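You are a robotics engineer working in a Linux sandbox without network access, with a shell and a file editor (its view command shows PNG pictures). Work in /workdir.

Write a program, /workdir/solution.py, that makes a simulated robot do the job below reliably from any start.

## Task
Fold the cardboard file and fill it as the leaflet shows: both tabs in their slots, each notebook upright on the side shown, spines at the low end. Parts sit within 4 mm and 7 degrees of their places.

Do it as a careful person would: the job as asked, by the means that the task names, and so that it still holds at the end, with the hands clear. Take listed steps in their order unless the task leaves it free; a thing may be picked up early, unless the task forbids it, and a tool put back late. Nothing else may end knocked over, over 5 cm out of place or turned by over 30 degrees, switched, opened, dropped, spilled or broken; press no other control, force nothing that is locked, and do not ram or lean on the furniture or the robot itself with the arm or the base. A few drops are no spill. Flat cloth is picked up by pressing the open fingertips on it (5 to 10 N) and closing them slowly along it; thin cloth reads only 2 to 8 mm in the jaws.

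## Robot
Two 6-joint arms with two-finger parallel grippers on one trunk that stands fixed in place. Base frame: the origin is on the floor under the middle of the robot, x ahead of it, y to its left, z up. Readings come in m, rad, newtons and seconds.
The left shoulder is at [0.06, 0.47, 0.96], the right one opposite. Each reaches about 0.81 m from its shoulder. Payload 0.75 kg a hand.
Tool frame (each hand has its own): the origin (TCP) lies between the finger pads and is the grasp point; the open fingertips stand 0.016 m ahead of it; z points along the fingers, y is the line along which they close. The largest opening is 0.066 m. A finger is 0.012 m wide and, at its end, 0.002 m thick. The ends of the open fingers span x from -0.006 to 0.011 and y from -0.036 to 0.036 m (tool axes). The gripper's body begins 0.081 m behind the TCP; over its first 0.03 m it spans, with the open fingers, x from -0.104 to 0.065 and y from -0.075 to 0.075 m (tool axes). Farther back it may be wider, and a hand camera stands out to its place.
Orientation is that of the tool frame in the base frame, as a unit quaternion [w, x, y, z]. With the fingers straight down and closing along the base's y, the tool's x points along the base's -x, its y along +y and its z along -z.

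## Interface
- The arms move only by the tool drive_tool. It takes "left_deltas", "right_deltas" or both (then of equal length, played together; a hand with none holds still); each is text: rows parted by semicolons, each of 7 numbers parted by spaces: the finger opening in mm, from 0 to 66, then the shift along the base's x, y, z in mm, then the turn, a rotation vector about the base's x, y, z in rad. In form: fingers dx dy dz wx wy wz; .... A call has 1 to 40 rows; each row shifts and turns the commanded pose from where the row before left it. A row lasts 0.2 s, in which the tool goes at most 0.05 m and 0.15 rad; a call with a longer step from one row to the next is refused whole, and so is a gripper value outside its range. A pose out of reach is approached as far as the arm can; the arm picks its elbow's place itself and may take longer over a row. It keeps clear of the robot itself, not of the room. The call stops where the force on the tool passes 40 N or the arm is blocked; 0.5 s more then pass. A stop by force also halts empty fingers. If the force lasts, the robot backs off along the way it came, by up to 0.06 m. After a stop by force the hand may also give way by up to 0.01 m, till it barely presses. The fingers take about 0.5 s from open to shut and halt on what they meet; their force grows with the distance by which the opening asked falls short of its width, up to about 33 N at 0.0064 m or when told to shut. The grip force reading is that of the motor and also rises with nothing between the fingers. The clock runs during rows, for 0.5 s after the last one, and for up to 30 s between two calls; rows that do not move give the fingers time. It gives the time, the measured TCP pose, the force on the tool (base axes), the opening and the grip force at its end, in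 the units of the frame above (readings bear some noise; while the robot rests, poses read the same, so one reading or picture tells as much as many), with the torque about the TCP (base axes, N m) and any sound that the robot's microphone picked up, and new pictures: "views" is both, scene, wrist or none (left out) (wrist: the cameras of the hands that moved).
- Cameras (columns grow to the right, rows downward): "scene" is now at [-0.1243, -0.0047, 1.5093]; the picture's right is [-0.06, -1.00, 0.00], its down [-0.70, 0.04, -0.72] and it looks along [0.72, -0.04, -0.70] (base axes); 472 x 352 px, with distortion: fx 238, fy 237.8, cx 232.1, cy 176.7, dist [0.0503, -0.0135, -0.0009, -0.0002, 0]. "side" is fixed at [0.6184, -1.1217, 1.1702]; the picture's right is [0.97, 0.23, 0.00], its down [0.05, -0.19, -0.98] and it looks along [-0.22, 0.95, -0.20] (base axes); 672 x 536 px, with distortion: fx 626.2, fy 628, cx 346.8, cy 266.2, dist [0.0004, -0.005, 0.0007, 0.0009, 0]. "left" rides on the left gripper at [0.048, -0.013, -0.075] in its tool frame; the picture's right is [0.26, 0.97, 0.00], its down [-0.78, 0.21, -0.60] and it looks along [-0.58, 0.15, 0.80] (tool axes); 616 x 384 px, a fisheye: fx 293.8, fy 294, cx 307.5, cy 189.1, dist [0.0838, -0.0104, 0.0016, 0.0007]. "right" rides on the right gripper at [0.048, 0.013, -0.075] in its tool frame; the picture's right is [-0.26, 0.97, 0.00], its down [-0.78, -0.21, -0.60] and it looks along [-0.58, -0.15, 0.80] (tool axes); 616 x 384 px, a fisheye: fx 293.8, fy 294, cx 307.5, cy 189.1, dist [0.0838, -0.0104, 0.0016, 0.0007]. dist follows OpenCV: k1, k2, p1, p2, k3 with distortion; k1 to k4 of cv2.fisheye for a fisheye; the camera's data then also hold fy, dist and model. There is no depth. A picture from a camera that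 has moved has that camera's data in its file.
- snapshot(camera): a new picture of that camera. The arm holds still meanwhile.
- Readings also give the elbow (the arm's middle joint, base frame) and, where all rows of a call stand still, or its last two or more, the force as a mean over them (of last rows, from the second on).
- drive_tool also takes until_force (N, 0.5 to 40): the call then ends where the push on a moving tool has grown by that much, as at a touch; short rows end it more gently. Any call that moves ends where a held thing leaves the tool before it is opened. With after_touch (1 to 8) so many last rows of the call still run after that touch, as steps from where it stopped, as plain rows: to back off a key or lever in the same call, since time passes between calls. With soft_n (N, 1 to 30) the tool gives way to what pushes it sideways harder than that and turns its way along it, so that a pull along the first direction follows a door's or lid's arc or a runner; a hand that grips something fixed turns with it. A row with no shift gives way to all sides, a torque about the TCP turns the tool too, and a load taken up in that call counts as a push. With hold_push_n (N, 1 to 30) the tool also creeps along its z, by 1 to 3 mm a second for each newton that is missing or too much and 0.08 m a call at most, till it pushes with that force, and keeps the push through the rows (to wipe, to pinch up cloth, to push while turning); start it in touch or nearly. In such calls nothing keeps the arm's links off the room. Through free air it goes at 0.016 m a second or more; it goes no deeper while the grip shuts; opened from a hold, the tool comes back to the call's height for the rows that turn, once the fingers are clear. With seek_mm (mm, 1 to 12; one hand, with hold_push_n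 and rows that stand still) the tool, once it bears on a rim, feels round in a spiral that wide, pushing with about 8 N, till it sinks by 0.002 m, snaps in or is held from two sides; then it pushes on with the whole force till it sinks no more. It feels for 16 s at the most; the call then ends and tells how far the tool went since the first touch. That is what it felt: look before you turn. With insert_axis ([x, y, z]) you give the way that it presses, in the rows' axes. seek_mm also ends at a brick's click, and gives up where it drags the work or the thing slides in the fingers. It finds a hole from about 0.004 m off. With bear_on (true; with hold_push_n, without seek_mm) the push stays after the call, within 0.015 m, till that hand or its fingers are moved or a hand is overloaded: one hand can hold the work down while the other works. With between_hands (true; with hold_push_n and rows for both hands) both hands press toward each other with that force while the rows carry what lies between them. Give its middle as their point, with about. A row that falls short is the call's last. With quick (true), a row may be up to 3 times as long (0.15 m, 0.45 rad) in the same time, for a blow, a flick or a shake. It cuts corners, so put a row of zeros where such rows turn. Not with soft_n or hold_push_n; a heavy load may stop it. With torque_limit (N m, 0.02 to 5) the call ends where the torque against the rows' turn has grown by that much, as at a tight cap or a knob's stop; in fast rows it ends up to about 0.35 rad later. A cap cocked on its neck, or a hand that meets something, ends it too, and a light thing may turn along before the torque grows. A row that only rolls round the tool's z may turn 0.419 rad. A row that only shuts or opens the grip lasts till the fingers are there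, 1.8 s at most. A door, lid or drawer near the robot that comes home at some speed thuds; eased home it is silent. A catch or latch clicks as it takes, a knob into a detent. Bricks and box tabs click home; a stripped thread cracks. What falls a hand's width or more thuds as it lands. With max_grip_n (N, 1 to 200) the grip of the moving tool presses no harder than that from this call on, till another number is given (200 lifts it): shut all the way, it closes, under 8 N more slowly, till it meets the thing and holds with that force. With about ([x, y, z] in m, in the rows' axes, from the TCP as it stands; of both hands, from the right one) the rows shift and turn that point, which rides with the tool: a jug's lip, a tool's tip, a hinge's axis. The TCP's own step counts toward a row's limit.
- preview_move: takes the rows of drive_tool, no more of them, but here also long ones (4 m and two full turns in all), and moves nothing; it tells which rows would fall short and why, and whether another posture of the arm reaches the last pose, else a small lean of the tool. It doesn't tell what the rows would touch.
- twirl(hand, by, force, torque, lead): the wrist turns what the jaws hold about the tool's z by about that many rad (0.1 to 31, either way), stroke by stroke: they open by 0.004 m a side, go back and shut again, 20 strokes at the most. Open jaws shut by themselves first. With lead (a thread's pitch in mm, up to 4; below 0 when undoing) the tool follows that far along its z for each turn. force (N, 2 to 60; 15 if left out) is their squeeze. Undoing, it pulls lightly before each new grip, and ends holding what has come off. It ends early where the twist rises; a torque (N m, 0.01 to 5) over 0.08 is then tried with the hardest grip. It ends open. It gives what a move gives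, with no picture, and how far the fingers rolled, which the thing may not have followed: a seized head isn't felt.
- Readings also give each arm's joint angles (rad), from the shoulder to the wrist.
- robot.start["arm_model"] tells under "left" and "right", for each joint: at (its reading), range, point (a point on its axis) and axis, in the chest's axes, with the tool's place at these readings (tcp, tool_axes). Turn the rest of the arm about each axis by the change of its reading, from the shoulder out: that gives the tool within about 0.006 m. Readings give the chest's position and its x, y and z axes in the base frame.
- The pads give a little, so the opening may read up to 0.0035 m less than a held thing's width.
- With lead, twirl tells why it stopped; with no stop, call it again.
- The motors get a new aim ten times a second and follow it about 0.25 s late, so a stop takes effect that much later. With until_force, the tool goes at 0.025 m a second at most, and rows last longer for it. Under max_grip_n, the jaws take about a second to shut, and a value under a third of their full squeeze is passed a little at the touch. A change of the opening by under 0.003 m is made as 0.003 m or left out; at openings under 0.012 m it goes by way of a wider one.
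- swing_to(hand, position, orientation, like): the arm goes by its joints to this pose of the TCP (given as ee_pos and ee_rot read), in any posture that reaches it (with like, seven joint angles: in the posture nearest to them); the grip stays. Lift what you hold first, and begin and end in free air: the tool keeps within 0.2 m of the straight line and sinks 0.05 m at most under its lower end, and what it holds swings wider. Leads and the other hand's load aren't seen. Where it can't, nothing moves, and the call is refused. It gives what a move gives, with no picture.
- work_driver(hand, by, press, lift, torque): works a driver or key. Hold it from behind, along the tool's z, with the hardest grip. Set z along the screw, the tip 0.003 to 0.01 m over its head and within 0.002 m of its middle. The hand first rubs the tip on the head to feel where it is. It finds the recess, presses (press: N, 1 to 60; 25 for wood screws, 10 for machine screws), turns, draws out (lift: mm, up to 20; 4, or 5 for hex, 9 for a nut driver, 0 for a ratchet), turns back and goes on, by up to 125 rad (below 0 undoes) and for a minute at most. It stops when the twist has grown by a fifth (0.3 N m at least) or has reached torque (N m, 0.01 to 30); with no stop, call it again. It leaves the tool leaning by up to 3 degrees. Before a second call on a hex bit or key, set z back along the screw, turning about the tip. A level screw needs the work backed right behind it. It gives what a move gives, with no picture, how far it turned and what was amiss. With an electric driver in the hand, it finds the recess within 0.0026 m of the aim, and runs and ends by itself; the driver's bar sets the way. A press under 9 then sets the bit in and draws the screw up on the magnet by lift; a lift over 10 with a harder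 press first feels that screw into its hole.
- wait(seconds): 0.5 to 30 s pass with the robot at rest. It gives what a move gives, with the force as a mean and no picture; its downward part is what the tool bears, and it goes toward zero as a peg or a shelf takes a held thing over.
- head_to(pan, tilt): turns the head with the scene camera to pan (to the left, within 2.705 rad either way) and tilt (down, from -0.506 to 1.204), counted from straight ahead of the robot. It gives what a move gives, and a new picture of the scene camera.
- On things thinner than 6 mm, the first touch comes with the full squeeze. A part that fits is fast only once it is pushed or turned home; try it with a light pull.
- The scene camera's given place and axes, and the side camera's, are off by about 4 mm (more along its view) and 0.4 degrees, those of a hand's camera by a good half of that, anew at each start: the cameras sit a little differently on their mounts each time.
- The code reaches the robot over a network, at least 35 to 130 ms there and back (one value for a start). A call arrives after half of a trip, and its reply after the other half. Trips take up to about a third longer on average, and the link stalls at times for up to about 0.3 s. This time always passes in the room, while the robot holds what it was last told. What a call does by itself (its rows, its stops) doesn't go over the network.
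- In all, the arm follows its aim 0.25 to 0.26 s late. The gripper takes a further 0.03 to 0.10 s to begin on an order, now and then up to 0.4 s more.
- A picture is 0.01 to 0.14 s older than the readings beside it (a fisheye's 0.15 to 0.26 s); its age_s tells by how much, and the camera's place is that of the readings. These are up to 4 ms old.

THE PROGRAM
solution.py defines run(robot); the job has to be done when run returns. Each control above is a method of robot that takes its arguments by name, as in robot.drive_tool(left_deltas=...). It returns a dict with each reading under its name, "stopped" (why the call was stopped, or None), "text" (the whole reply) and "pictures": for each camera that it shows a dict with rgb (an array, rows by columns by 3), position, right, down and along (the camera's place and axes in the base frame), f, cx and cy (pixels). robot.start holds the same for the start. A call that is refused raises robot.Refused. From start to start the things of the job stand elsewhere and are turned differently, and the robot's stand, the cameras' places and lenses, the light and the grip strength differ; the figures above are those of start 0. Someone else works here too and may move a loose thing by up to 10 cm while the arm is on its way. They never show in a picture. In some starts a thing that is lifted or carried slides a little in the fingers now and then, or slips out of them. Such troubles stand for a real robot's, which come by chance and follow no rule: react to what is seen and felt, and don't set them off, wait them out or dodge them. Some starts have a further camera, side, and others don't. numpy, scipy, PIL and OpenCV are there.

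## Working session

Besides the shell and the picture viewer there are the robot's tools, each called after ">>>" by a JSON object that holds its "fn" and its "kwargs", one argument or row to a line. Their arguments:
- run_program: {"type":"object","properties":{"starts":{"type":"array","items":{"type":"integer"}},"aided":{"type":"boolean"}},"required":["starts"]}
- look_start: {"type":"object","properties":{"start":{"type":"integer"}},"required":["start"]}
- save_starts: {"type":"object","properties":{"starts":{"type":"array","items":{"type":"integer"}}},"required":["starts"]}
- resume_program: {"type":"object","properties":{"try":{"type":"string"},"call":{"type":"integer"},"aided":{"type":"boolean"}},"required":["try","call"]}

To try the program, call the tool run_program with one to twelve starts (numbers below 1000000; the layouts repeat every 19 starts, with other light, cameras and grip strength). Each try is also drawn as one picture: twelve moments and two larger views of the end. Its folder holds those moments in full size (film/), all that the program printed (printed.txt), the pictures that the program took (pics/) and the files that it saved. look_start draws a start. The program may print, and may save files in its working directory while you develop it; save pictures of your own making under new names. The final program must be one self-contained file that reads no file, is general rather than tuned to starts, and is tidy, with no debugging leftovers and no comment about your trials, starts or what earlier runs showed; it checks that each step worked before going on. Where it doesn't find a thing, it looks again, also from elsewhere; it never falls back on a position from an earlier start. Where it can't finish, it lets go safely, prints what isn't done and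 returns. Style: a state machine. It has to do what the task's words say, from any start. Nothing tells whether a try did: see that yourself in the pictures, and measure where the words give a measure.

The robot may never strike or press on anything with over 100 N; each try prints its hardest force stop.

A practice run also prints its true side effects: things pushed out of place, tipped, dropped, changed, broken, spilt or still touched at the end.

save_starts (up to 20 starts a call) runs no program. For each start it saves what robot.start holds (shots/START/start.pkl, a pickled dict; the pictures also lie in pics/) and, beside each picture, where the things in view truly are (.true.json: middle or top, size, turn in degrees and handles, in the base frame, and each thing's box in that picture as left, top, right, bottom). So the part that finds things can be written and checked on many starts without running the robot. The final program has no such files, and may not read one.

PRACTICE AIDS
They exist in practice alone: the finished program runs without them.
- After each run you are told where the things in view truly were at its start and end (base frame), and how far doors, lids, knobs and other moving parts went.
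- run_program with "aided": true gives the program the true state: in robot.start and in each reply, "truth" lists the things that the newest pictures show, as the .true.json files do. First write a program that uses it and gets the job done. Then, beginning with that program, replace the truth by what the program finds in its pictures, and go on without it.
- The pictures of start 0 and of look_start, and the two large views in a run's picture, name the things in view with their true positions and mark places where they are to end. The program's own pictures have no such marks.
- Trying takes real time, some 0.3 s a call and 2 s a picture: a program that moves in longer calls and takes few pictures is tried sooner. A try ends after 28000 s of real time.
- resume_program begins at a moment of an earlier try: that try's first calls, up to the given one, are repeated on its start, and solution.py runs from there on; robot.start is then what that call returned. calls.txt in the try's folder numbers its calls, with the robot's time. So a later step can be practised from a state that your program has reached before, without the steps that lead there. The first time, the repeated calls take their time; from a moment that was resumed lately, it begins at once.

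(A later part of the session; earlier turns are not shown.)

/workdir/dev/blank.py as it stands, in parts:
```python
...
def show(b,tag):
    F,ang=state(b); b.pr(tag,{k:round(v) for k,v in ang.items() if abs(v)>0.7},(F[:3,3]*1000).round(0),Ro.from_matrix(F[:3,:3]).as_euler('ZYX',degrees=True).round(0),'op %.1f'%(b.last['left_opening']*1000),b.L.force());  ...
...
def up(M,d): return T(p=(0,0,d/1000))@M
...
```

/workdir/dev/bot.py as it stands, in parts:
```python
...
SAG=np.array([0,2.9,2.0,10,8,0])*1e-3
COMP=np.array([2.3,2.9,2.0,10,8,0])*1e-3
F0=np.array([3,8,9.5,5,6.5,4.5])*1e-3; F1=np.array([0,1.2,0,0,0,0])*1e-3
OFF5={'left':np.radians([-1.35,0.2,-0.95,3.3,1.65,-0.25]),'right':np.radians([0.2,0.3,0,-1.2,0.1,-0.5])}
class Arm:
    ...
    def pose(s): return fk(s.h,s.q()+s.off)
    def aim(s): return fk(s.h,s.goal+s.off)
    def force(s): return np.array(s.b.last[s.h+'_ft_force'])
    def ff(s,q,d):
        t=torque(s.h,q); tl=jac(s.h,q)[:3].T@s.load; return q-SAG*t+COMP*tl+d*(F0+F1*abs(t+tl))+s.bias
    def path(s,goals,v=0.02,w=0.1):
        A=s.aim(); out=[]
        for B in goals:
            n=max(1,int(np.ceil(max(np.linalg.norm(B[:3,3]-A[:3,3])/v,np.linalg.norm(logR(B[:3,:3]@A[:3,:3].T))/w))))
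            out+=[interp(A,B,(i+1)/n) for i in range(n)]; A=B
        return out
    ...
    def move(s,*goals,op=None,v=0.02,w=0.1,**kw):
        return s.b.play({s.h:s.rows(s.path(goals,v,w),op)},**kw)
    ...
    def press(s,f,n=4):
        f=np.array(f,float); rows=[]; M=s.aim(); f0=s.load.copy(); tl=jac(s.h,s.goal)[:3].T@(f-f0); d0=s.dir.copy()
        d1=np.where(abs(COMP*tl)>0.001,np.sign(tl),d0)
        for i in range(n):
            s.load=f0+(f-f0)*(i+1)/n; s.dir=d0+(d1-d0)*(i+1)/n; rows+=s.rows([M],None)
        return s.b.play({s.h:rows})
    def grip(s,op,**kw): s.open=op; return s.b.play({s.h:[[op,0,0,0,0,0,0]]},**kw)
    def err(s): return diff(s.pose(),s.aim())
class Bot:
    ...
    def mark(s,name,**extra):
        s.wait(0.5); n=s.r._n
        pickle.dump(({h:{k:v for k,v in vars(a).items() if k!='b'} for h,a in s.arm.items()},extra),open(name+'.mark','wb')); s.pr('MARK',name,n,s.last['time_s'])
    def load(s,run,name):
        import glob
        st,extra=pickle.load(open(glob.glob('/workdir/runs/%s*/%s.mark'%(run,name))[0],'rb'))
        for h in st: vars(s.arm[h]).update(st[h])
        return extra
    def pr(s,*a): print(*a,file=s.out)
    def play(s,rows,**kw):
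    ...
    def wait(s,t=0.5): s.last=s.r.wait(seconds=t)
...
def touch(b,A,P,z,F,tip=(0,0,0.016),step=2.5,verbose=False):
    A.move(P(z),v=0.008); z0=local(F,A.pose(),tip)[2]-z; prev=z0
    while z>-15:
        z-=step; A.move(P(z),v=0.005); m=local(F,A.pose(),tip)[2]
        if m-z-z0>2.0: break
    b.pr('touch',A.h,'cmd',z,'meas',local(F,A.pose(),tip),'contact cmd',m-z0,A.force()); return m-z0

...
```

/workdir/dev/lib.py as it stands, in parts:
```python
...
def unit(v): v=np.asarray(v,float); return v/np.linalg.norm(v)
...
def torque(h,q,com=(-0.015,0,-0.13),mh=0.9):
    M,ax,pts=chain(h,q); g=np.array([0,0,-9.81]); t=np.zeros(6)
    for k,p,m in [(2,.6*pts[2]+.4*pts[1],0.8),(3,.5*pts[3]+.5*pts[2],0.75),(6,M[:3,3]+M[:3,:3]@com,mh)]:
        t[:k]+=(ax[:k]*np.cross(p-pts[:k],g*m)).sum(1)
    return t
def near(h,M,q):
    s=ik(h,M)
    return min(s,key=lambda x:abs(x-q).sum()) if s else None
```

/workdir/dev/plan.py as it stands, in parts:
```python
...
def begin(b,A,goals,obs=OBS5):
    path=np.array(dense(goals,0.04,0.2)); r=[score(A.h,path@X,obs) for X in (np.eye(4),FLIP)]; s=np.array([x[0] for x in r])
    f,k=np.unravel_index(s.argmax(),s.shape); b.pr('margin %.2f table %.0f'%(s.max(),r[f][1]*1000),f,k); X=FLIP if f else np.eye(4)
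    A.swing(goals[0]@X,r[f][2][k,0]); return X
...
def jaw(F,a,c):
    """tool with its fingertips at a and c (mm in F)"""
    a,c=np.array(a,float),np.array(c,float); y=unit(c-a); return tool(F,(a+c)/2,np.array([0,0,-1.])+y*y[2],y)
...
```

```bash
cd /workdir; cat >> dev/plan.py <<'E'

def hook(b,F,H,u,r,d,es,press=24,sq=4,gap=5,zb=0.0,verbose=True):
    L=b.L; u=np.r_[unit(u),0]; H=np.r_[H,0.]; Z=np.array([0,0,1.])
    a=H-d*u+3*Z; c=lambda e,g=0:H+(r+g)*(np.cos(np.radians(e))*u+np.sin(np.radians(e))*Z)+zb*Z
    P0=jaw(F,a,c(0,gap)); X=begin(b,L,[up(P0,60),P0]+[jaw(F,a,c(e)) for e in es])
    L.move(up(P0,15)@X,op=d+r+gap); z=touch(b,L,lambda z:up(P0,z-1.5)@X,9,F); dz=z-1.5
    L.move(up(P0,dz)@X); L.press((0,0,-press)); L.grip(d+r-sq,max_grip_n=200); w=b.last['left_opening']*1000; show(b,'hooked')
    for e in es:
        L.move(up(jaw(F,a,c(e)),dz)@X,w=0.04,op=np.linalg.norm(c(e)-a)-sq)
        if verbose: show(b,'e %d'%e); b.pr('   chord %.1f'%np.linalg.norm(c(e)-a),b.last['left_grasp_force'],L.err())
    b.wait(2); L.load[:]=0; L.move(up(L.aim(),3),op=66); L.move(up(L.aim(),70)); return show(b,'free')
E
cat > solution.py <<'E'
import sys; sys.path.insert(0,'/workdir/dev')
from plan import *
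def run(robot):
    b=Bot(robot,OFF5); L,R=b.L,b.R
    b.load('033','flat'); F,a=show(b,'begin')
    F,a=hook(b,F,(94,100),(1,0),27.5,30,(7,14,22,35,55),press=26)
    F,a=hook(b,F,(94,-100),(1,0),27.5,30,(7,14,22,35,55),press=26)
    F,a=hook(b,F,(-94,58),(-1,0),27.4,30,(30,55),press=18,sq=3)
    F,a=hook(b,F,(-94,-58),(-1,0),27.4,30,(30,55),press=18,sq=3); b.mark('hooked')
E
```

```text
(no output)
```

>>> {"fn": "resume_program", "kwargs": {
  "try": "033_start5",
  "call": 10,
  "aided": true
}}

```text
start 5: the program ran to its end; ended at 103 s after 88 calls; force stops 1, the hardest at 46 N; side effects: none; picture: runs/035_start5/film.png
truly, at the start (base frame, m): cardboard file middle [0.419, 0.108, 0.741], turned -96.0 degrees; orange notebook middle [0.377, -0.295, 0.842], turned -5.0 degrees; green notebook middle [0.371, -0.367, 0.855], turned -5.0 degrees; cardboard file first side middle [0.337, 0.104, 0.741], turned to -0.0 degrees (shut 90.0, open 0.0); cardboard file first side tall ear middle [0.319, 0.01, 0.741], turned to 0.0 degrees (shut 90.0, open 0.0); cardboard file tall outer wall middle [0.403, -0.049, 0.741], turned to 0.0 degrees (shut 90.0, open 0.0); notebook rack middle [0.374, -0.331, 0.775], turned -95.0 degrees; cardboard file second side middle [0.499, 0.088, 0.741], turned to -0.0 degrees (shut 90.0, open 0.0); cardboard file first side low ear middle [0.372, 0.22, 0.741], turned to 0.0 degrees (shut 90.0, open 0.0); cardboard file second side tall ear middle [0.498, -0.008, 0.741], turned to 0.0 degrees (shut 90.0, open 0.0); cardboard file tall wall top middle [0.397, -0.113, 0.741], turned to -0.0 degrees (shut 90.0, open 0.0); cardboard file low outer wall middle [0.432, 0.234, 0.741], turned to 0.0 degrees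 (shut 90.0, open 0.0); cardboard file tall inner wall middle [0.391, -0.175, 0.741], turned to -0.0 degrees (shut 90.0, open 0.0); cardboard file second side low ear middle [0.488, 0.209, 0.741], turned to 0.0 degrees (shut 90.0, open 0.0); cardboard file low wall top middle [0.435, 0.266, 0.741], turned to -0.0 degrees (shut 90.0, open 0.0); cardboard file low inner wall middle [0.438, 0.297, 0.741], turned to -0.0 degrees (shut 90.0, open 0.0)
truly, at the end (base frame, m): cardboard file middle [0.387, 0.297, 0.742], turned -90.0 degrees; orange notebook middle [0.377, -0.295, 0.842], turned -5.0 degrees; green notebook middle [0.371, -0.367, 0.855], turned -5.0 degrees; cardboard file first side low ear middle [0.327, 0.404, 0.742], turned to 3.7 degrees (shut 90.0, open 0.0); cardboard file low outer wall middle [0.385, 0.424, 0.742], turned to 0.2 degrees (shut 90.0, open 0.0); cardboard file low wall top middle [0.385, 0.456, 0.742], turned to -0.1 degrees (shut 90.0, open 0.0); cardboard file first side middle [0.305, 0.285, 0.742], turned to 0.0 degrees (shut 90.0, open 0.0); cardboard file low inner wall middle [0.385, 0.488, 0.742], turned to 0.1 degrees (shut 90.0, open 0.0); cardboard file second side low ear middle [0.444, 0.405, 0.742], turned to 0.5 degrees (shut 90.0, open 0.0); cardboard file second side middle [0.468, 0.286, 0.742], turned to -0.0 degrees (shut 90.0, open 0.0); cardboard file first side tall ear middle [0.298, 0.189, 0.742], turned to 0.2 degrees (shut 90.0, open 0.0); cardboard file second side tall ear middle [0.477, 0.19, 0.742], turned to 0.1 degrees (shut 90.0, open 0.0); cardboard file tall outer wall middle [0.388, 0.139, 0.742], turned to -0.0 degrees (shut 90.0, open 0.0); notebook rack middle [0.374, -0.331, 0.775], turned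 -95.0 degrees; cardboard file tall wall top middle [0.388, 0.075, 0.742], turned to 0.0 degrees (shut 90.0, open 0.0); cardboard file tall inner wall middle [0.389, 0.013, 0.742], turned to -0.0 degrees (shut 90.0, open 0.0)
truly, parts that move: cardboard file first side turns from 90 (shut) to 0 (open) degrees: -0 at the start, -0 to 0.4 on the way, 0 at the end; cardboard file first side tall ear turns from 90 (shut) to 0 (open) degrees: 0 at the start, 0 to 5.7 on the way, 0.2 at the end; cardboard file tall outer wall turns from 90 (shut) to 0 (open) degrees: 0 at the start, 0 to 0 on the way, -0 at the end; cardboard file second side turns from 90 (shut) to 0 (open) degrees: -0 at the start, -0 to 0.2 on the way, -0 at the end; cardboard file first side low ear turns from 90 (shut) to 0 (open) degrees: 0 at the start, 0 to 3.7 on the way, 3.7 at the end; cardboard file second side tall ear turns from 90 (shut) to 0 (open) degrees: 0 at the start, 0 to 13.1 on the way, 0.1 at the end; cardboard file tall wall top turns from 90 (shut) to 0 (open) degrees: -0 at the start, -0 to -0 on the way, 0 at the end; cardboard file low outer wall turns from 90 (shut) to 0 (open) degrees: 0 at the start, 0 to 0.2 on the way, 0.2 at the end
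```

```bash
cd /workdir; dev/o
```

```text
/workdir/runs/035_start5
begin {} [381. 287. 740.] [-89.   0.  -0.] op 65.6 [-0.2 -0.4 -4.5]
margin 0.40 table 67 1 0
touch left cmd 1.5 meas [95.85 99.98  4.07] contact cmd 4.033715392433963 [-1.6  0.5  9.3]
hooked {} [381. 287. 740.] [-89.  -0.  -0.] op 57.8 [-2.1  2.7 27.3]
e 7 {'sste': 8} [381. 287. 740.] [-89.  -0.  -0.] op 55.8 [ 8.4 -7.4  5.8]
   chord 57.3 6.2 [-2.2  -2.02 -0.01  0.03  0.08  0.01]
e 14 {'sste': 13} [381. 287. 740.] [-89.  -0.  -0.] op 55.8 [ 7.4 -7.   6.6]
   chord 56.8 6.4 [-2.   -2.28 -0.18 -0.02  0.16 -0.09]
e 22 {} [380. 289. 740.] [-89.  -0.  -0.] op 51.3 [ 6.8 -5.9  6.8]
   chord 56.0 0.0 [-2.82 -0.39 -0.62  0.18  0.1  -0.46]
e 35 {} [380. 289. 740.] [-89.  -0.  -0.] op 51.0 [ 8.1 -6.3  5.6]
   chord 54.1 0.0 [-2.88 -1.51 -0.34  0.23 -0.18 -0.24]
e 55 {} [380. 289. 740.] [-89.  -0.  -0.] op 45.2 [ 4.2 -5.2  4.3]
   chord 49.8 0.1 [-2.95 -1.84 -1.07  0.31 -0.14 -0.23]
free {} [379. 297. 740.] [-88.   0.   0.] op 66.0 [-1.   0.2 -4.6]
margin 0.34 table 68 1 0
touch left cmd 1.5 meas [  94.9  -101.12    3.53] contact cmd 3.9077863741079315 [-2.3  2.2 12.9]
hooked {} [379. 298. 740.] [-88.  -0.   0.] op 58.5 [-0.2 -0.5 34. ]
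e 7 {'fste': 6} [379. 301. 740.] [-89.  -0.   0.] op 54.7 [ 3.4 -8.   5.2]
   chord 57.3 4.0 [-2.23 -0.7  -0.41  0.21  0.2  -0.14]
e 14 {} [379. 302. 740.] [-89.  -0.   0.] op 53.0 [ 2.6 -6.3  4.9]
   chord 56.8 0.1 [-2.23  0.79 -0.83  0.25  0.34 -0.26]
e 22 {} [379. 302. 740.] [-89.  -0.   0.] op 53.0 [ 3.3 -5.9  5.5]
   chord 56.0 0.0 [-2.4   0.53 -1.09  0.27  0.38  0.06]
e 35 {} [379. 303. 740.] [-89.  -0.   0.] op 49.3 [ 3.1 -7.   4.1]
   chord 54.1 0.0 [-2.63  0.96 -1.24  0.02  0.43 -0.24]
e 55 {} [379. 304. 740.] [-89.  -0.   0.] op 44.9 [ 3.9 -5.9  1.9]
   chord 49.8 0.0 [-2.34  1.07 -1.16  0.56  0.4  -0.36]
free {} [380. 311. 740.] [-89.  -0.   0.] op 65.6 [-1.8 -0.6 -5.5]
margin 0.65 table 68 0 0
touch left cmd -1.0 meas [-96.13  56.51   2.66] contact cmd 2.4860915069321545 [-4.5  1.8 15.6]
hooked {} [380. 314. 740.] [-89.  -0.  -0.] op 56.4 [-3.3  2.6 22. ]
e 30 {} [381. 313. 740.] [-89.  -0.  -0.] op 51.0 [-11.9   6.4  24.3]
   chord 54.8 0.2 [-1.61  4.97  0.12  0.24  0.55 -0.02]
e 55 {} [381. 314. 740.] [-89.  -0.  -0.] op 44.9 [-11.3   7.3  22.9]
   chord 49.7 0.1 [-1.09  4.61  0.11  0.78  0.72  0.12]
free {} [384. 302. 740.] [-89.  -0.  -0.] op 66.0 [-1.2  0.6 -4.6]
margin 0.43 table 68 0 0
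touch left cmd -1.0 meas [-96.51 -59.16   2.13] contact cmd 2.0710282168175995 [-6.4  2.5 25. ]
hooked {} [384. 303. 740.] [-89.  -0.   0.] op 55.1 [-1.6 -1.5 25.2]
e 30 {'fsle': 4} [384. 303. 740.] [-90.  -0.   0.] op 51.0 [-11.6   6.7  25. ]
   chord 54.8 0.1 [-2.57  2.46  0.09  0.21  0.75  0.09]
e 55 {'fsle': 4} [384. 304. 740.] [-90.  -0.   0.] op 45.2 [-9.8  6.8 24.9]
   chord 49.7 0.1 [-2.12  2.25  0.2   0.53  0.58 -0.02]
  TEXT ['stopped in row 1 (left hand): the force on the tool passed its limit at 46 N (the readings are from after the stop); the commanded pose is now the measured one']
free {'fsle': 4} [387. 297. 740.] [-90.  -0.   0.] op 66.0 [-1.   1.  -4.5]
MARK hooked 89 102.8
```

```bash
cd /workdir; cat >> dev/plan.py <<'E'

def hook(b,F,H,u,r,d,e1,press=24,grip=14,gap=5,zb=0.0,w=0.05):
    L=b.L; u=np.r_[unit(u),0]; H=np.r_[H,0.]; Z=np.array([0,0,1.])
    a=H-d*u+3*Z; c=lambda e,g=0:H+(r+g)*(np.cos(np.radians(e))*u+np.sin(np.radians(e))*Z)+zb*Z
    es=np.linspace(0,e1,6); P0=jaw(F,a,c(0,gap)); X=begin(b,L,[up(P0,60),P0]+[jaw(F,a,c(e)) for e in es])
    op=d+r+gap; L.move(up(P0,15)@X,op=op); L.move(up(P0,1)@X,v=0.004)
    still=lambda o,n:[[o,0,0,0,0,0,0]]*n
    rows=still(op,6)+still(0,1)+L.rows(L.path([up(jaw(F,a,c(e)),1)@X for e in es[1:]],0.02,w),0)+still(0,10)
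    t=b.last['time_s']; b.play({'left':rows},hold_push_n=press,max_grip_n=grip); b.pr(len(rows),b.last['time_s']-t,b.last['left_grasp_force'],L.err()); show(b,'hooked')
    L.cmd=pose(b.last,'left'); L.goal=L.q()
    L.grip(66); L.move(up(L.aim(),70)); b.pr(L.err()); return show(b,'free')
E
cat > solution.py <<'E'
import sys; sys.path.insert(0,'/workdir/dev')
from plan import *
def run(robot):
    b=Bot(robot,OFF5); L,R=b.L,b.R
    b.load('033','flat'); F,a=show(b,'begin')
    F,a=hook(b,F,(94,100),(1,0),27.5,30,50,press=22,grip=14)
    F,a=hook(b,F,(94,-100),(1,0),27.5,30,50,press=25,grip=18)
    F,a=hook(b,F,(-94,58),(-1,0),27.4,30,50,press=16,grip=12)
    F,a=hook(b,F,(-94,-58),(-1,0),27.4,30,50,press=20,grip=12); b.mark('hooked')
E
```

```text
(no output)
```

>>> {"fn": "resume_program", "kwargs": {
  "try": "033_start5",
  "call": 10,
  "aided": true
}}

```text
start 5: the program ran to its end; ended at 75 s after 34 calls; force stops 3, the hardest at 66 N; side effects: none; picture: runs/036_start5/film.png
truly, at the start (base frame, m): cardboard file middle [0.419, 0.108, 0.741], turned -96.0 degrees; orange notebook middle [0.377, -0.295, 0.842], turned -5.0 degrees; green notebook middle [0.371, -0.367, 0.855], turned -5.0 degrees; cardboard file first side middle [0.337, 0.104, 0.741], turned to -0.0 degrees (shut 90.0, open 0.0); cardboard file first side tall ear middle [0.319, 0.01, 0.741], turned to 0.0 degrees (shut 90.0, open 0.0); cardboard file tall outer wall middle [0.403, -0.049, 0.741], turned to 0.0 degrees (shut 90.0, open 0.0); notebook rack middle [0.374, -0.331, 0.775], turned -95.0 degrees; cardboard file second side middle [0.499, 0.088, 0.741], turned to -0.0 degrees (shut 90.0, open 0.0); cardboard file first side low ear middle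 [0.372, 0.22, 0.741], turned to 0.0 degrees (shut 90.0, open 0.0); cardboard file second side tall ear middle [0.498, -0.008, 0.741], turned to 0.0 degrees (shut 90.0, open 0.0); cardboard file tall wall top middle [0.397, -0.113, 0.741], turned to -0.0 degrees (shut 90.0, open 0.0); cardboard file low outer wall middle [0.432, 0.234, 0.741], turned to 0.0 degrees (shut 90.0, open 0.0); cardboard file tall inner wall middle [0.391, -0.175, 0.741], turned to -0.0 degrees (shut 90.0, open 0.0); cardboard file second side low ear middle [0.488, 0.209, 0.741], turned to 0.0 degrees (shut 90.0, open 0.0); cardboard file low wall top middle [0.435, 0.266, 0.741], turned to -0.0 degrees (shut 90.0, open 0.0); cardboard file low inner wall middle [0.438, 0.297, 0.741], turned to -0.0 degrees (shut 90.0, open 0.0)
truly, at the end (base frame, m): cardboard file middle [0.403, 0.239, 0.742], turned -91.0 degrees; orange notebook middle [0.377, -0.295, 0.842], turned -5.0 degrees; green notebook middle [0.371, -0.367, 0.855], turned -5.0 degrees; cardboard file first side low ear middle [0.346, 0.347, 0.742], turned to 0.0 degrees (shut 90.0, open 0.0); cardboard file low outer wall middle [0.404, 0.366, 0.742], turned to 0.1 degrees (shut 90.0, open 0.0); cardboard file low wall top middle [0.405, 0.398, 0.742], turned to -0.1 degrees (shut 90.0, open 0.0); cardboard file low inner wall middle [0.405, 0.43, 0.742], turned to 0.1 degrees (shut 90.0, open 0.0); cardboard file second side low ear middle [0.463, 0.346, 0.742], turned to 0.0 degrees (shut 90.0, open 0.0); cardboard file first side middle [0.321, 0.229, 0.742], turned to 0.0 degrees (shut 90.0, open 0.0); cardboard file second side middle [0.484, 0.226, 0.742], turned to -0.0 degrees (shut 90.0, open 0.0); cardboard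 file first side tall ear middle [0.311, 0.133, 0.742], turned to 0.1 degrees (shut 90.0, open 0.0); notebook rack middle [0.374, -0.331, 0.775], turned -95.0 degrees; cardboard file second side tall ear middle [0.491, 0.13, 0.742], turned to 0.3 degrees (shut 90.0, open 0.0); cardboard file tall outer wall middle [0.4, 0.081, 0.742], turned to -0.0 degrees (shut 90.0, open 0.0); cardboard file tall wall top middle [0.399, 0.017, 0.742], turned to 0.0 degrees (shut 90.0, open 0.0); cardboard file tall inner wall middle [0.399, -0.045, 0.742], turned to 0.0 degrees (shut 90.0, open 0.0)
truly, parts that move: cardboard file first side turns from 90 (shut) to 0 (open) degrees: -0 at the start, -0.1 to 0.4 on the way, 0 at the end; cardboard file first side tall ear turns from 90 (shut) to 0 (open) degrees: 0 at the start, 0 to 0.1 on the way, 0.1 at the end; cardboard file tall outer wall turns from 90 (shut) to 0 (open) degrees: 0 at the start, -0.1 to 0 on the way, -0 at the end; cardboard file second side turns from 90 (shut) to 0 (open) degrees: -0 at the start, -0 to 0.2 on the way, -0 at the end; cardboard file first side low ear turns from 90 (shut) to 0 (open) degrees: 0 at the start, 0 to 0.1 on the way, 0 at the end; cardboard file second side tall ear turns from 90 (shut) to 0 (open) degrees: 0 at the start, 0 to 0.3 on the way, 0.3 at the end; cardboard file tall wall top turns from 90 (shut) to 0 (open) degrees: -0 at the start, -0 to -0 on the way, 0 at the end; cardboard file low outer wall turns from 90 (shut) to 0 (open) degrees: 0 at the start, 0 to 0.4 on the way, 0.1 at the end
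```

```bash
cd /workdir; dev/o
```

```text
/workdir/runs/036_start5
begin {} [381. 287. 740.] [-89.   0.  -0.] op 65.6 [-0.2 -0.4 -4.5]
margin 0.40 table 70 1 0
27 10.799999999999997 25.8 [10.43 -6.11 -7.76 -1.22 -2.07  0.98]
hooked {} [393. 274. 740.] [-90.   0.   0.] op 0.0 [-7.5  8.1 18. ]
[ 0.08 -1.35 -9.79  0.1   0.04 -0.53]
free {} [392. 289. 740.] [-87.  -0.   0.] op 65.6 [-1.6 -0.4 -3.9]
margin 0.35 table 71 1 0
  TEXT ['stopped in row 5 (left hand): the force on the tool passed its limit at 42 N (the readings are from after the stop); the commanded pose is now the measured one']
27 1.5 1.8 [0. 0. 0. 0. 0. 0.]
hooked {} [392. 289. 740.] [-87.  -0.   0.] op 63.2 [-2.2  1.7  6.7]
[ 3.28 -3.89  4.33 -0.99 -0.2  -0.25]
free {} [392. 290. 740.] [-87.  -0.   0.] op 66.0 [-1.8  1.  -4.7]
margin 0.62 table 71 0 0
27 10.800000000000004 16.6 [ 6.9   2.37 -8.31  0.23 -1.17 -0.42]
hooked {} [396. 286. 740.] [-88.  -0.  -0.] op 0.0 [-7.5 -4.1 25.5]
  TEXT ['stopped in row 1 (left hand): the force on the tool passed its limit at 51 N (the readings are from after the stop); the commanded pose is now the measured one']
[ 3.32 -5.1   2.98 -0.63 -0.63 -0.24]
free {} [398. 268. 740.] [-90.  -0.  -0.] op 65.6 [-2.2  0.9 -3.9]
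margin 0.47 table 71 0 0
27 10.800000000000004 23.8 [ 5.22  2.46 -8.87  0.51 -0.68 -0.35]
hooked {} [399. 265. 740.] [-90.  -0.   0.] op 0.0 [-10.9  -2.3  34.8]
  TEXT ['stopped in row 1 (left hand): the force on the tool passed its limit at 66 N (the readings are from after the stop); the commanded pose is now the measured one']
[-0.4  -8.6  -1.55 -1.29 -0.28 -0.4 ]
free {} [403. 239. 740.] [-91.  -0.   0.] op 66.0 [-0.9  0.5 -4.7]
MARK hooked 35 74.6
```

```bash
cd /workdir; cat > solution.py <<'E'
import sys; sys.path.insert(0,'/workdir/dev')
from plan import *
def run(robot):
    b=Bot(robot,OFF5); L,R=b.L,b.R
    b.load('033','flat'); F,a=show(b,'begin')
    def log(tag):
        q=L.q(); qc=near('left',L.cmd,q); t=torque('left',q); w=np.r_[L.force(),b.last['left_moment']]; J=jac('left',q)
        b.pr(tag,'dir',L.dir.round(1),'err',((q-L.goal)*1000).round(0),'motor',((qc-q+SAG*t)/np.maximum(COMP,1e-3)).round(1),'read',(-J.T@w).round(1),L.force())
    A=np.array([30,100,3.]); P=lambda psi,dz:up(jaw(F,A,A+57*np.array([np.cos(np.radians(psi)),0,np.sin(np.radians(psi))])),dz)
    X=begin(b,L,[P(0,60),P(0,0),P(20,0)])
    L.move(P(2,20)@X,op=57); log('free down')
    for psi in (4,7,12): L.move(P(psi,20)@X,w=0.04); log('free %d'%psi)
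    L.move(P(2,20)@X); L.move(P(2,2)@X,v=0.004); log('down'); L.press((0,0,-24)); log('press'); b.pr('tl',jac('left',L.q())[:3].T@L.load)
    for psi in (4,7,12,18): L.move(P(psi,2)@X,w=0.04); log('roll %d'%psi)
    b.pr(b.last['text'])
    L.load[:]=0; L.move(P(18,40)@X); log('up')
E
```

```text
(no output)
```

>>> {"fn": "resume_program", "kwargs": {
  "try": "033_start5",
  "call": 10,
  "aided": true
}}

```text
start 5: the program ran to its end; ended at 28 s after 14 calls; force stops 0; side effects: none; picture: runs/037_start5/film.png
truly, at the start (base frame, m): cardboard file middle [0.419, 0.108, 0.741], turned -96.0 degrees; orange notebook middle [0.377, -0.295, 0.842], turned -5.0 degrees; green notebook middle [0.371, -0.367, 0.855], turned -5.0 degrees; cardboard file first side middle [0.337, 0.104, 0.741], turned to -0.0 degrees (shut 90.0, open 0.0); cardboard file first side tall ear middle [0.319, 0.01, 0.741], turned to 0.0 degrees (shut 90.0, open 0.0); cardboard file tall outer wall middle [0.403, -0.049, 0.741], turned to 0.0 degrees (shut 90.0, open 0.0); notebook rack middle [0.374, -0.331, 0.775], turned -95.0 degrees; cardboard file second side middle [0.499, 0.088, 0.741], turned to -0.0 degrees (shut 90.0, open 0.0); cardboard file first side low ear middle [0.372, 0.22, 0.741], turned to 0.0 degrees (shut 90.0, open 0.0); cardboard file second side tall ear middle [0.498, -0.008, 0.741], turned to 0.0 degrees (shut 90.0, open 0.0); cardboard file tall wall top middle [0.397, -0.113, 0.741], turned to -0.0 degrees (shut 90.0, open 0.0); cardboard file low outer wall middle [0.432, 0.234, 0.741], turned to 0.0 degrees (shut 90.0, open 0.0); cardboard file tall inner wall middle [0.391, -0.175, 0.741], turned to -0.0 degrees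 (shut 90.0, open 0.0); cardboard file second side low ear middle [0.488, 0.209, 0.741], turned to 0.0 degrees (shut 90.0, open 0.0); cardboard file low wall top middle [0.435, 0.266, 0.741], turned to -0.0 degrees (shut 90.0, open 0.0); cardboard file low inner wall middle [0.438, 0.297, 0.741], turned to -0.0 degrees (shut 90.0, open 0.0)
truly, at the end (base frame, m): cardboard file middle [0.378, 0.289, 0.741], turned -89.0 degrees; orange notebook middle [0.377, -0.295, 0.842], turned -5.0 degrees; green notebook middle [0.371, -0.367, 0.855], turned -5.0 degrees; cardboard file second side middle [0.46, 0.278, 0.742], turned to 0.0 degrees (shut 90.0, open 0.0); cardboard file second side tall ear middle [0.47, 0.183, 0.742], turned to 0.1 degrees (shut 90.0, open 0.0); cardboard file tall outer wall middle [0.381, 0.131, 0.741], turned to -0.0 degrees (shut 90.0, open 0.0); cardboard file second side low ear middle [0.435, 0.397, 0.742], turned to 0.0 degrees (shut 90.0, open 0.0); cardboard file first side middle [0.297, 0.276, 0.742], turned to 0.3 degrees (shut 90.0, open 0.0); cardboard file tall wall top middle [0.382, 0.067, 0.742], turned to 0.0 degrees (shut 90.0, open 0.0); cardboard file first side tall ear middle [0.29, 0.18, 0.742], turned to 0.0 degrees (shut 90.0, open 0.0); cardboard file low outer wall middle [0.376, 0.415, 0.742], turned to 0.1 degrees (shut 90.0, open 0.0); cardboard file first side low ear middle [0.318, 0.395, 0.742], turned to 0.0 degrees (shut 90.0, open 0.0); cardboard file low wall top middle [0.376, 0.448, 0.742], turned to -0.3 degrees (shut 90.0, open 0.0); cardboard file tall inner wall middle [0.382, 0.004, 0.742], turned to 0.0 degrees (shut 90.0, open 0.0); cardboard file low inner wall middle [0.376, 0.479, 0.742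], turned to 0.0 degrees (shut 90.0, open 0.0); notebook rack middle [0.374, -0.331, 0.775], turned -95.0 degrees
truly, parts that move: cardboard file first side turns from 90 (shut) to 0 (open) degrees: -0 at the start, -0 to 0.4 on the way, 0.3 at the end; cardboard file first side tall ear turns from 90 (shut) to 0 (open) degrees: 0 at the start, 0 to 0 on the way, 0 at the end; cardboard file tall outer wall turns from 90 (shut) to 0 (open) degrees: 0 at the start, 0 to 0 on the way, -0 at the end; cardboard file second side turns from 90 (shut) to 0 (open) degrees: -0 at the start, -0 to 0.2 on the way, 0 at the end; cardboard file first side low ear turns from 90 (shut) to 0 (open) degrees: 0 at the start, 0 to 0 on the way, 0 at the end; cardboard file second side tall ear turns from 90 (shut) to 0 (open) degrees: 0 at the start, 0 to 0.1 on the way, 0.1 at the end; cardboard file tall wall top turns from 90 (shut) to 0 (open) degrees: -0 at the start, -0 to -0 on the way, 0 at the end; cardboard file low outer wall turns from 90 (shut) to 0 (open) degrees: 0 at the start, 0 to 0.1 on the way, 0.1 at the end
```

```bash
cd /workdir; dev/o
```

```text
/workdir/runs/037_start5
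begin {} [381. 287. 740.] [-89.   0.  -0.] op 65.6 [-0.2 -0.4 -4.5]
margin 0.48 table 72 1 0
free down dir [-1.  1.  1.  1. -1. -1.] err [-0. -1.  1.  1. -4. -1.] motor [-1.2  6.5  4.2  0.4 -0.3 -3.4] read [-0.3  1.9  1.8 -0.1  0.5  0. ] [ 2.5 -2.2  2.9]
free 4 dir [-1. -1.  1.  1. -1. -1.] err [ 0.  8. -1. -3. -3.  1.] motor [-1.5 -8.8  5.4  0.8 -0.5 -5.4] read [-0.3 -0.   2.6 -0.1  1.7  0. ] [ 7.9 -5.3 -3.3]
free 7 dir [-1. -1.  1.  1. -1. -1.] err [-1.  7. -2.  1. -1. -3.] motor [-0.9 -8.3  5.8  0.4 -0.7 -2. ] read [ 0.6 -0.   2.7  0.1  1.7  0. ] [ 9.1 -3.7 -3.4]
free 12 dir [-1. -1.  1.  1. -1. -1.] err [ 1.  6. -3. -4. -4.  0.] motor [-1.7 -8.1  6.1  0.9 -0.3 -4.7] read [-0.1 -0.4  2.2 -0.2  1.4 -0. ] [ 7.2 -4.4 -3.7]
down dir [ 1.   1.   0.4 -0.3 -1.  -0.2] err [ 2.  1. -5. -5. -3.  3.] motor [ 0.2  5.9  4.4  0.4 -0.4 -3.7] read [ 0.2  1.7  1.6  0.   0.4 -0. ] [ 2.7 -1.2  2.7]
press dir [ 1.   1.   1.  -0.3  1.  -0.2] err [ 2.  1. -3. -5. -6. -6.] motor [ 0.5 22.3 12.1  0.5  1.7  5.3] read [ 0.1 12.9  8.4  0.5  1.4  0. ] [ 6.4 -3.5 24. ]
tl [ 0.   11.69  5.85  0.07  0.19  0.  ]
roll 4 dir [-1. -1.  1.  1. -1. -1.] err [ 1. -0.  0. -3. -0. -9.] motor [-1.7  0.9 10.6  0.7 -0.6  4.7] read [-0.4  5.   5.4  0.   1.9  0.1] [ 8.9 -5.9  6.4]
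roll 7 dir [-1. -1.  1.  1. -1. -1.] err [ 1. -1.  2. -4. -5. -0.] motor [-1.9  1.2  9.6  0.7  0.1 -4.3] read [-0.2  4.6  5.1  0.   1.8  0.1] [ 8.7 -5.2  5.9]
roll 12 dir [-1. -1.  1.  1. -1. -1.] err [ 2. -3.  5. -4. -8. -3.] motor [-2.2  1.9  8.   0.4  0.5 -1.8] read [-0.2  4.5  5.7 -0.3  2.2  0.1] [10.2 -6.1  5. ]
roll 18 dir [-1. -1.  1.  1. -1. -1.] err [ 3. -1. -1. -8.  0.  3.] motor [-2.6  1.1 11.1  0.4 -0.6 -7.5] read [-0.1  4.4  5.  -0.4  1.6  0.1] [ 8.4 -4.6  5.9]
time_s: 26.9
left_ee_pos: [0.4772, 0.2347, 0.765]
left_ee_rot: [0.013, 0.025, 0.991, -0.133]
left_ft_force: [8.4, -4.6, 5.9]
left_moment: [0.23, 0.18, -0.12]
left_opening: 0.0564
left_grasp_force: 0.1
left_joint angles: [0.415, 0.66, 0.0, 1.655, 0.36, 0.731, 0.108]
left_elbow: [0.2709, 0.377, 1.1599]
right_ee_pos: [0.3942, -0.2824, 1.0387]
right_ee_rot: [-0.007, 0.001, 1.0, 0.0]
right_ft_force: [0.1, -0.3, 0.1]
right_moment: [0.02, -0.01, -0.02]
right_opening: 0.066
right_grasp_force: 0.1
right_joint angles: [0.508, 0.089, 0.0, 1.532, 0.007, 1.532, 0.51]
right_elbow: [0.1349, -0.428, 1.2539]
left joints allow a turn about the tool's z of: [3.142, -2.967]
chest position: [0.0, -0.0002, 0.96]
chest axes: [[1.0, 0.0, 0.0001], [0.0, 1.0, 0.0001], [-0.0001, -0.0001, 1.0]]
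head pan, tilt: [-0.325, 0.967]
up dir [-1. -1. -1. -1.  1.  1.] err [-1.  6. -7. -8.  6. 11.] motor [-1.1 -7.8 -1.2  0.3  0.  -6.2] read [ 0.1 -1.9 -1.5  0.2 -0.3 -0. ] [-1.6  1.1 -3.6]
```

```bash
cd /workdir; python3 - <<'E'
s=open('dev/bot.py').read()
s=s.replace("return q-SAG*t+COMP*tl+d*(F0+F1*abs(t+tl))+s.bias","k=0.6*np.clip(tl/3,-1,1); d=k+(1-abs(k))*d; return q-SAG*t+COMP*tl+d*(F0+F1*abs(t+tl))+s.bias")
open('dev/bot.py','w').write(s)
E
cat >> dev/plan.py <<'E'

def hook(b,F,H,u,r,d,es,press=24,grip=14,gap=5,zb=0.0,verbose=True):
    L=b.L; u=np.r_[unit(u),0]; H=np.r_[H,0.]; Z=np.array([0,0,1.])
    a=H-d*u+3*Z; c=lambda e,g=0:H+(r+g)*(np.cos(np.radians(e))*u+np.sin(np.radians(e))*Z)+zb*Z
    P0=jaw(F,a,c(0,gap)); X=begin(b,L,[up(P0,60),P0]+[jaw(F,a,c(e)) for e in es])
    L.move(up(P0,15)@X,op=d+r+gap); z=touch(b,L,lambda z:up(P0,z-1.5)@X,9,F); dz=z-1.5
    L.move(up(P0,dz)@X); L.press((0,0,-press)); L.grip(0,max_grip_n=grip); show(b,'hooked')
    for e in es:
        L.move(up(jaw(F,a,c(e)),dz)@X,w=0.04)
        if verbose: show(b,'e %d'%e); b.pr('   chord %.1f'%np.linalg.norm(c(e)-a),b.last['left_grasp_force'],L.err())
        if b.last['left_grasp_force']<3 or b.last['left_opening']<0.01: break
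    b.wait(2); L.load[:]=0; L.move(up(L.aim(),5),op=b.last['left_opening']*1000+8); L.move(up(L.aim(),70)); return show(b,'free')
E
cat > solution.py <<'E'
import sys; sys.path.insert(0,'/workdir/dev')
from plan import *
def run(robot):
    b=Bot(robot,OFF5); L,R=b.L,b.R
    b.load('033','flat'); F,a=show(b,'begin')
    F,a=hook(b,F,(94,100),(1,0),27.5,30,(10,22,55),press=24,grip=16)
    F,a=hook(b,F,(94,-100),(1,0),27.5,30,(10,22,55),press=24,grip=20)
    F,a=hook(b,F,(-94,58),(-1,0),27.4,30,(22,55),press=20,grip=12)
    F,a=hook(b,F,(-94,-58),(-1,0),27.4,30,(22,55),press=20,grip=16); b.mark('hooked')
E
```

```text
(no output)
```

>>> {"fn": "resume_program", "kwargs": {
  "try": "033_start5",
  "call": 10,
  "aided": true
}}

```text
start 5: the program ran to its end; ended at 107 s after 77 calls; force stops 0; side effects: none; picture: runs/038_start5/film.png
truly, at the start (base frame, m): cardboard file middle [0.419, 0.108, 0.741], turned -96.0 degrees; orange notebook middle [0.377, -0.295, 0.842], turned -5.0 degrees; green notebook middle [0.371, -0.367, 0.855], turned -5.0 degrees; cardboard file first side middle [0.337, 0.104, 0.741], turned to -0.0 degrees (shut 90.0, open 0.0); cardboard file first side tall ear middle [0.319, 0.01, 0.741], turned to 0.0 degrees (shut 90.0, open 0.0); cardboard file tall outer wall middle [0.403, -0.049, 0.741], turned to 0.0 degrees (shut 90.0, open 0.0); notebook rack middle [0.374, -0.331, 0.775], turned -95.0 degrees; cardboard file second side middle [0.499, 0.088, 0.741], turned to -0.0 degrees (shut 90.0, open 0.0); cardboard file first side low ear middle [0.372, 0.22, 0.741], turned to 0.0 degrees (shut 90.0, open 0.0); cardboard file second side tall ear middle [0.498, -0.008, 0.741], turned to 0.0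 degrees (shut 90.0, open 0.0); cardboard file tall wall top middle [0.397, -0.113, 0.741], turned to -0.0 degrees (shut 90.0, open 0.0); cardboard file low outer wall middle [0.432, 0.234, 0.741], turned to 0.0 degrees (shut 90.0, open 0.0); cardboard file tall inner wall middle [0.391, -0.175, 0.741], turned to -0.0 degrees (shut 90.0, open 0.0); cardboard file second side low ear middle [0.488, 0.209, 0.741], turned to 0.0 degrees (shut 90.0, open 0.0); cardboard file low wall top middle [0.435, 0.266, 0.741], turned to -0.0 degrees (shut 90.0, open 0.0); cardboard file low inner wall middle [0.438, 0.297, 0.741], turned to -0.0 degrees (shut 90.0, open 0.0)
truly, at the end (base frame, m): cardboard file middle [0.38, 0.284, 0.742], turned -92.0 degrees; orange notebook middle [0.377, -0.295, 0.842], turned -5.0 degrees; green notebook middle [0.371, -0.367, 0.855], turned -5.0 degrees; cardboard file first side low ear middle [0.325, 0.392, 0.745], turned to 17.5 degrees (shut 90.0, open 0.0); cardboard file low outer wall middle [0.384, 0.411, 0.742], turned to 0.1 degrees (shut 90.0, open 0.0); cardboard file first side middle [0.299, 0.275, 0.741], turned to -0.0 degrees (shut 90.0, open 0.0); cardboard file low wall top middle [0.385, 0.443, 0.742], turned to -0.1 degrees (shut 90.0, open 0.0); cardboard file second side low ear middle [0.442, 0.388, 0.747], turned to 24.2 degrees (shut 90.0, open 0.0); cardboard file low inner wall middle [0.385, 0.474, 0.742], turned to 0.1 degrees (shut 90.0, open 0.0); cardboard file second side middle [0.462, 0.27, 0.741], turned to -0.0 degrees (shut 90.0, open 0.0); cardboard file first side tall ear middle [0.288, 0.179, 0.742], turned to 1.1 degrees (shut 90.0, open 0.0); cardboard file second side tall ear middle [0.467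, 0.174, 0.745], turned to 13.0 degrees (shut 90.0, open 0.0); cardboard file tall outer wall middle [0.376, 0.126, 0.742], turned to -0.0 degrees (shut 90.0, open 0.0); notebook rack middle [0.374, -0.331, 0.775], turned -95.0 degrees; cardboard file tall wall top middle [0.374, 0.062, 0.741], turned to 0.0 degrees (shut 90.0, open 0.0); cardboard file tall inner wall middle [0.373, 0.0, 0.742], turned to -0.0 degrees (shut 90.0, open 0.0)
truly, parts that move: cardboard file first side turns from 90 (shut) to 0 (open) degrees: -0 at the start, -0 to 0.4 on the way, -0 at the end; cardboard file first side tall ear turns from 90 (shut) to 0 (open) degrees: 0 at the start, -0.1 to 1.1 on the way, 1.1 at the end; cardboard file tall outer wall turns from 90 (shut) to 0 (open) degrees: 0 at the start, 0 to 0 on the way, -0 at the end; cardboard file second side turns from 90 (shut) to 0 (open) degrees: -0 at the start, -0 to 0.2 on the way, -0 at the end; cardboard file first side low ear turns from 90 (shut) to 0 (open) degrees: 0 at the start, 0 to 38.7 on the way, 17.5 at the end; cardboard file second side tall ear turns from 90 (shut) to 0 (open) degrees: 0 at the start, 0 to 22.6 on the way, 13 at the end; cardboard file tall wall top turns from 90 (shut) to 0 (open) degrees: -0 at the start, -0 to -0 on the way, 0 at the end; cardboard file low outer wall turns from 90 (shut) to 0 (open) degrees: 0 at the start, 0 to 0.2 on the way, 0.1 at the end
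```

```bash
cd /workdir; dev/o
```

```text
/workdir/runs/038_start5
begin {} [381. 287. 740.] [-89.   0.  -0.] op 65.6 [-0.2 -0.4 -4.5]
margin 0.40 table 67 1 0
touch left cmd 1.5 meas [95.85 99.98  4.07] contact cmd 4.033715392433963 [-1.6  0.5  9.3]
hooked {} [381. 286. 740.] [-89.  -0.  -0.] op 58.1 [ 0.3 -0.9 28.3]
e 10 {'sste': 10} [381. 286. 740.] [-89.  -0.  -0.] op 57.8 [ 3.1 -4.7 20.3]
   chord 57.1 14.4 [-2.51 -2.17 -0.37  0.31  0.28  0.16]
e 22 {'sste': 23} [381. 286. 740.] [-89.  -0.  -0.] op 56.8 [ 3.2 -4.4 20.1]
   chord 56.0 15.2 [-2.37 -2.47 -0.24 -0.01  0.25 -0.  ]
e 55 {'sste': 13} [381. 284. 740.] [-90.  -0.  -0.] op 24.5 [ 2.   0.4 18.7]
   chord 49.8 0.0 [-2.7   2.54 -5.27  0.53  0.7  -0.18]
free {'sste': 13} [379. 283. 740.] [-90.  -0.   0.] op 8.2 [-1.3  0.7 -4.6]
margin 0.35 table 68 1 0
touch left cmd 4.0 meas [ 94.77 -99.93   6.49] contact cmd 7.052364362980731 [-0.4  2.2 10. ]
hooked {'sste': 13} [380. 287. 740.] [-92.  -0.   0.] op 50.7 [ 1.1 -4.7 22.2]
e 10 {'sste': 13, 'fste': 1} [382. 287. 740.] [-92.  -0.   0.] op 17.3 [-0.6  3.7 17.3]
   chord 57.1 3.3 [-3.26  6.42 -4.75  1.04  0.74  0.1 ]
e 22 {'sste': 13, 'fste': 1} [382. 282. 740.] [-92.   0.   0.] op 0.0 [ 3.  -0.4 13.9]
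   chord 56.0 26.7 [-2.66  7.08 -7.61  1.48  0.84 -0.17]
free {'sste': 13, 'fste': 1} [381. 284. 740.] [-92.  -0.   0.] op 8.2 [-1.2  1.2 -4.7]
margin 0.62 table 68 0 0
touch left cmd -1.0 meas [-96.35  57.01   2.73] contact cmd 2.7619553747368757 [-5.5  0.9 16.3]
hooked {'sste': 13, 'fste': 1} [382. 287. 740.] [-92.   0.  -0.] op 51.3 [ 1.   2.7 24.8]
e 22 {'ssle': 21, 'sste': 13, 'fste': 1} [382. 287. 740.] [-92.  -0.  -0.] op 50.0 [-4.3  5.3 24.1]
   chord 55.9 9.9 [-1.67  5.96 -0.14  0.68  0.43  0.33]
e 55 {'ssle': 51, 'sste': 13, 'fste': 1} [382. 287. 740.] [-92.  -0.  -0.] op 45.2 [-5.2  6.6 24.4]
   chord 49.7 8.7 [-1.57  6.67  0.13  0.78  0.5   0.5 ]
free {'ssle': 24, 'sste': 13, 'fste': 1} [382. 283. 740.] [-92.  -0.  -0.] op 52.4 [ 0.   1.3 -4.2]
margin 0.44 table 68 0 0
touch left cmd -1.0 meas [-95.65 -58.27   2.16] contact cmd 2.4674570697038756 [-3.9  1.9 23.4]
hooked {'ssle': 24, 'sste': 13, 'fste': 1} [382. 286. 740.] [-92.  -0.   0.] op 52.0 [ 2.1 -2.2 26.3]
e 22 {'ssle': 24, 'fsle': 20, 'sste': 13, 'fste': 1} [382. 286. 740.] [-92.  -0.   0.] op 51.0 [-4.4  6.6 22.7]
   chord 55.9 15.0 [-2.49  3.97 -0.34  0.53  0.42  0.26]
e 55 {'ssle': 24, 'fsle': 26, 'sste': 13, 'fste': 1} [382. 281. 740.] [-91.  -0.   0.] op 36.0 [-1.8  5.1  5.5]
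   chord 49.7 0.0 [-2.6   7.16 -1.1   1.09  0.56  0.23]
free {'ssle': 24, 'fsle': 18, 'sste': 13, 'fste': 1} [380. 284. 740.] [-92.   0.   0.] op 8.2 [-0.6  0.2 -4.3]
MARK hooked 78 107.4
```

```bash
cd /workdir; cat >> dev/plan.py <<'E'

def earop(b,F,name,press=24,grip=14,d=28,gap=7,verbose=True):
    L=b.L; e_=1 if name[2]=='t' else -1; s=1 if name[0]=='s' else -1; r=27.5
    u=np.array([e_,0,0.]); H=np.array([94*e_,s*(95 if e_>0 else 58),0.]); Z=np.array([0,0,1.]); a=H-d*u+3*Z
    c=lambda e,g=0:H+(r+g)*(np.cos(np.radians(e))*u+np.sin(np.radians(e))*Z)-0.5*Z
    P0=jaw(F,a,c(0,gap)); X=begin(b,L,[up(P0,60),P0,jaw(F,a,c(60))]); P=lambda p:up(jaw(F,a,p),1)@X
    say=(lambda t:(show(b,t),b.pr('   ',b.last['left_grasp_force'],L.err()))) if verbose else lambda t:0
    L.move(up(P0,15)@X,op=d+r+gap); L.move(P(c(0,gap)),v=0.004); L.press((0,0,-press))
    L.grip(0,max_grip_n=grip); say('hooked')
    L.move(P(c(27)),w=0.04); b.wait(1); say('first')
    L.move(P(c(0,gap)),op=d+r+gap,w=0.06); say('back')
    L.grip(0,max_grip_n=grip); L.move(P(c(30)),P(c(60)),w=0.05); say('second')
    v=unit(c(60)-a); ws=[42,37,32,27,22]
    for w in ws:
        L.move(P(a+w*v),op=w-2,max_grip_n=20); say('w %d'%w)
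    b.wait(2); L.load[:]=0; L.move(up(P(a+50*v),4),op=50,v=0.005); L.move(up(L.aim(),70)); return show(b,'free')
E
cat > solution.py <<'E'
import sys; sys.path.insert(0,'/workdir/dev')
from plan import *
def run(robot):
    b=Bot(robot,OFF5); L,R=b.L,b.R
    b.load('033','flat'); F,a=show(b,'begin')
    F,a=earop(b,F,'sste',grip=15)
    F,a=earop(b,F,'fste',grip=15,verbose=False)
    F,a=earop(b,F,'ssle',press=20,grip=12)
    F,a=earop(b,F,'fsle',press=20,grip=12,verbose=False); b.mark('ears')
E
```

```text
(no output)
```

>>> {"fn": "resume_program", "kwargs": {
  "try": "033_start5",
  "call": 10,
  "aided": true
}}

```text
start 5: the program ran to its end; ended at 156 s after 96 calls; force stops 3, the hardest at 53 N; side effects: none; picture: runs/039_start5/film.png
truly, at the start (base frame, m): cardboard file middle [0.419, 0.108, 0.741], turned -96.0 degrees; orange notebook middle [0.377, -0.295, 0.842], turned -5.0 degrees; green notebook middle [0.371, -0.367, 0.855], turned -5.0 degrees; cardboard file first side middle [0.337, 0.104, 0.741], turned to -0.0 degrees (shut 90.0, open 0.0); cardboard file first side tall ear middle [0.319, 0.01, 0.741], turned to 0.0 degrees (shut 90.0, open 0.0); cardboard file tall outer wall middle [0.403, -0.049, 0.741], turned to 0.0 degrees (shut 90.0, open 0.0); notebook rack middle [0.374, -0.331, 0.775], turned -95.0 degrees; cardboard file second side middle [0.499, 0.088, 0.741], turned to -0.0 degrees (shut 90.0, open 0.0); cardboard file first side low ear middle [0.372, 0.22, 0.741], turned to 0.0 degrees (shut 90.0, open 0.0); cardboard file second side tall ear middle [0.498, -0.008, 0.741], turned to 0.0 degrees (shut 90.0, open 0.0); cardboard file tall wall top middle [0.397, -0.113, 0.741],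 turned to -0.0 degrees (shut 90.0, open 0.0); cardboard file low outer wall middle [0.432, 0.234, 0.741], turned to 0.0 degrees (shut 90.0, open 0.0); cardboard file tall inner wall middle [0.391, -0.175, 0.741], turned to -0.0 degrees (shut 90.0, open 0.0); cardboard file second side low ear middle [0.488, 0.209, 0.741], turned to 0.0 degrees (shut 90.0, open 0.0); cardboard file low wall top middle [0.435, 0.266, 0.741], turned to -0.0 degrees (shut 90.0, open 0.0); cardboard file low inner wall middle [0.438, 0.297, 0.741], turned to -0.0 degrees (shut 90.0, open 0.0)
truly, at the end (base frame, m): cardboard file middle [0.374, 0.309, 0.742], turned -80.0 degrees; orange notebook middle [0.377, -0.295, 0.842], turned -5.0 degrees; green notebook middle [0.371, -0.367, 0.855], turned -5.0 degrees; cardboard file first side low ear middle [0.298, 0.404, 0.742], turned to 3.9 degrees (shut 90.0, open 0.0); cardboard file low outer wall middle [0.352, 0.434, 0.742], turned to 0.2 degrees (shut 90.0, open 0.0); cardboard file low wall top middle [0.346, 0.466, 0.742], turned to -0.1 degrees (shut 90.0, open 0.0); cardboard file low inner wall middle [0.341, 0.497, 0.742], turned to 0.1 degrees (shut 90.0, open 0.0); cardboard file second side low ear middle [0.413, 0.424, 0.745], turned to 15.5 degrees (shut 90.0, open 0.0); cardboard file first side middle [0.296, 0.284, 0.742], turned to 0.0 degrees (shut 90.0, open 0.0); cardboard file second side middle [0.456, 0.312, 0.742], turned to -0.0 degrees (shut 90.0, open 0.0); cardboard file first side tall ear middle [0.304, 0.188, 0.746], turned to 17.5 degrees (shut 90.0, open 0.0); cardboard file second side tall ear middle [0.481, 0.22, 0.745], turned to 16.9 degrees (shut 90.0, open 0.0); notebook rack middle [0.374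, -0.331, 0.775], turned -95.0 degrees; cardboard file tall outer wall middle [0.402, 0.154, 0.742], turned to -0.0 degrees (shut 90.0, open 0.0); cardboard file tall wall top middle [0.413, 0.091, 0.742], turned to 0.0 degrees (shut 90.0, open 0.0); cardboard file tall inner wall middle [0.424, 0.029, 0.742], turned to -0.0 degrees (shut 90.0, open 0.0)
truly, parts that move: cardboard file first side turns from 90 (shut) to 0 (open) degrees: -0 at the start, -0.1 to 0.4 on the way, 0 at the end; cardboard file first side tall ear turns from 90 (shut) to 0 (open) degrees: 0 at the start, 0 to 27.7 on the way, 17.5 at the end; cardboard file tall outer wall turns from 90 (shut) to 0 (open) degrees: 0 at the start, -0.1 to 0.1 on the way, -0 at the end; cardboard file second side turns from 90 (shut) to 0 (open) degrees: -0 at the start, -0.1 to 0.2 on the way, -0 at the end; cardboard file first side low ear turns from 90 (shut) to 0 (open) degrees: 0 at the start, 0 to 3.9 on the way, 3.9 at the end; cardboard file second side tall ear turns from 90 (shut) to 0 (open) degrees: 0 at the start, 0 to 34.2 on the way, 16.9 at the end; cardboard file tall wall top turns from 90 (shut) to 0 (open) degrees: -0 at the start, -0 to -0 on the way, 0 at the end; cardboard file low outer wall turns from 90 (shut) to 0 (open) degrees: 0 at the start, 0 to 0.2 on the way, 0.2 at the end
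```

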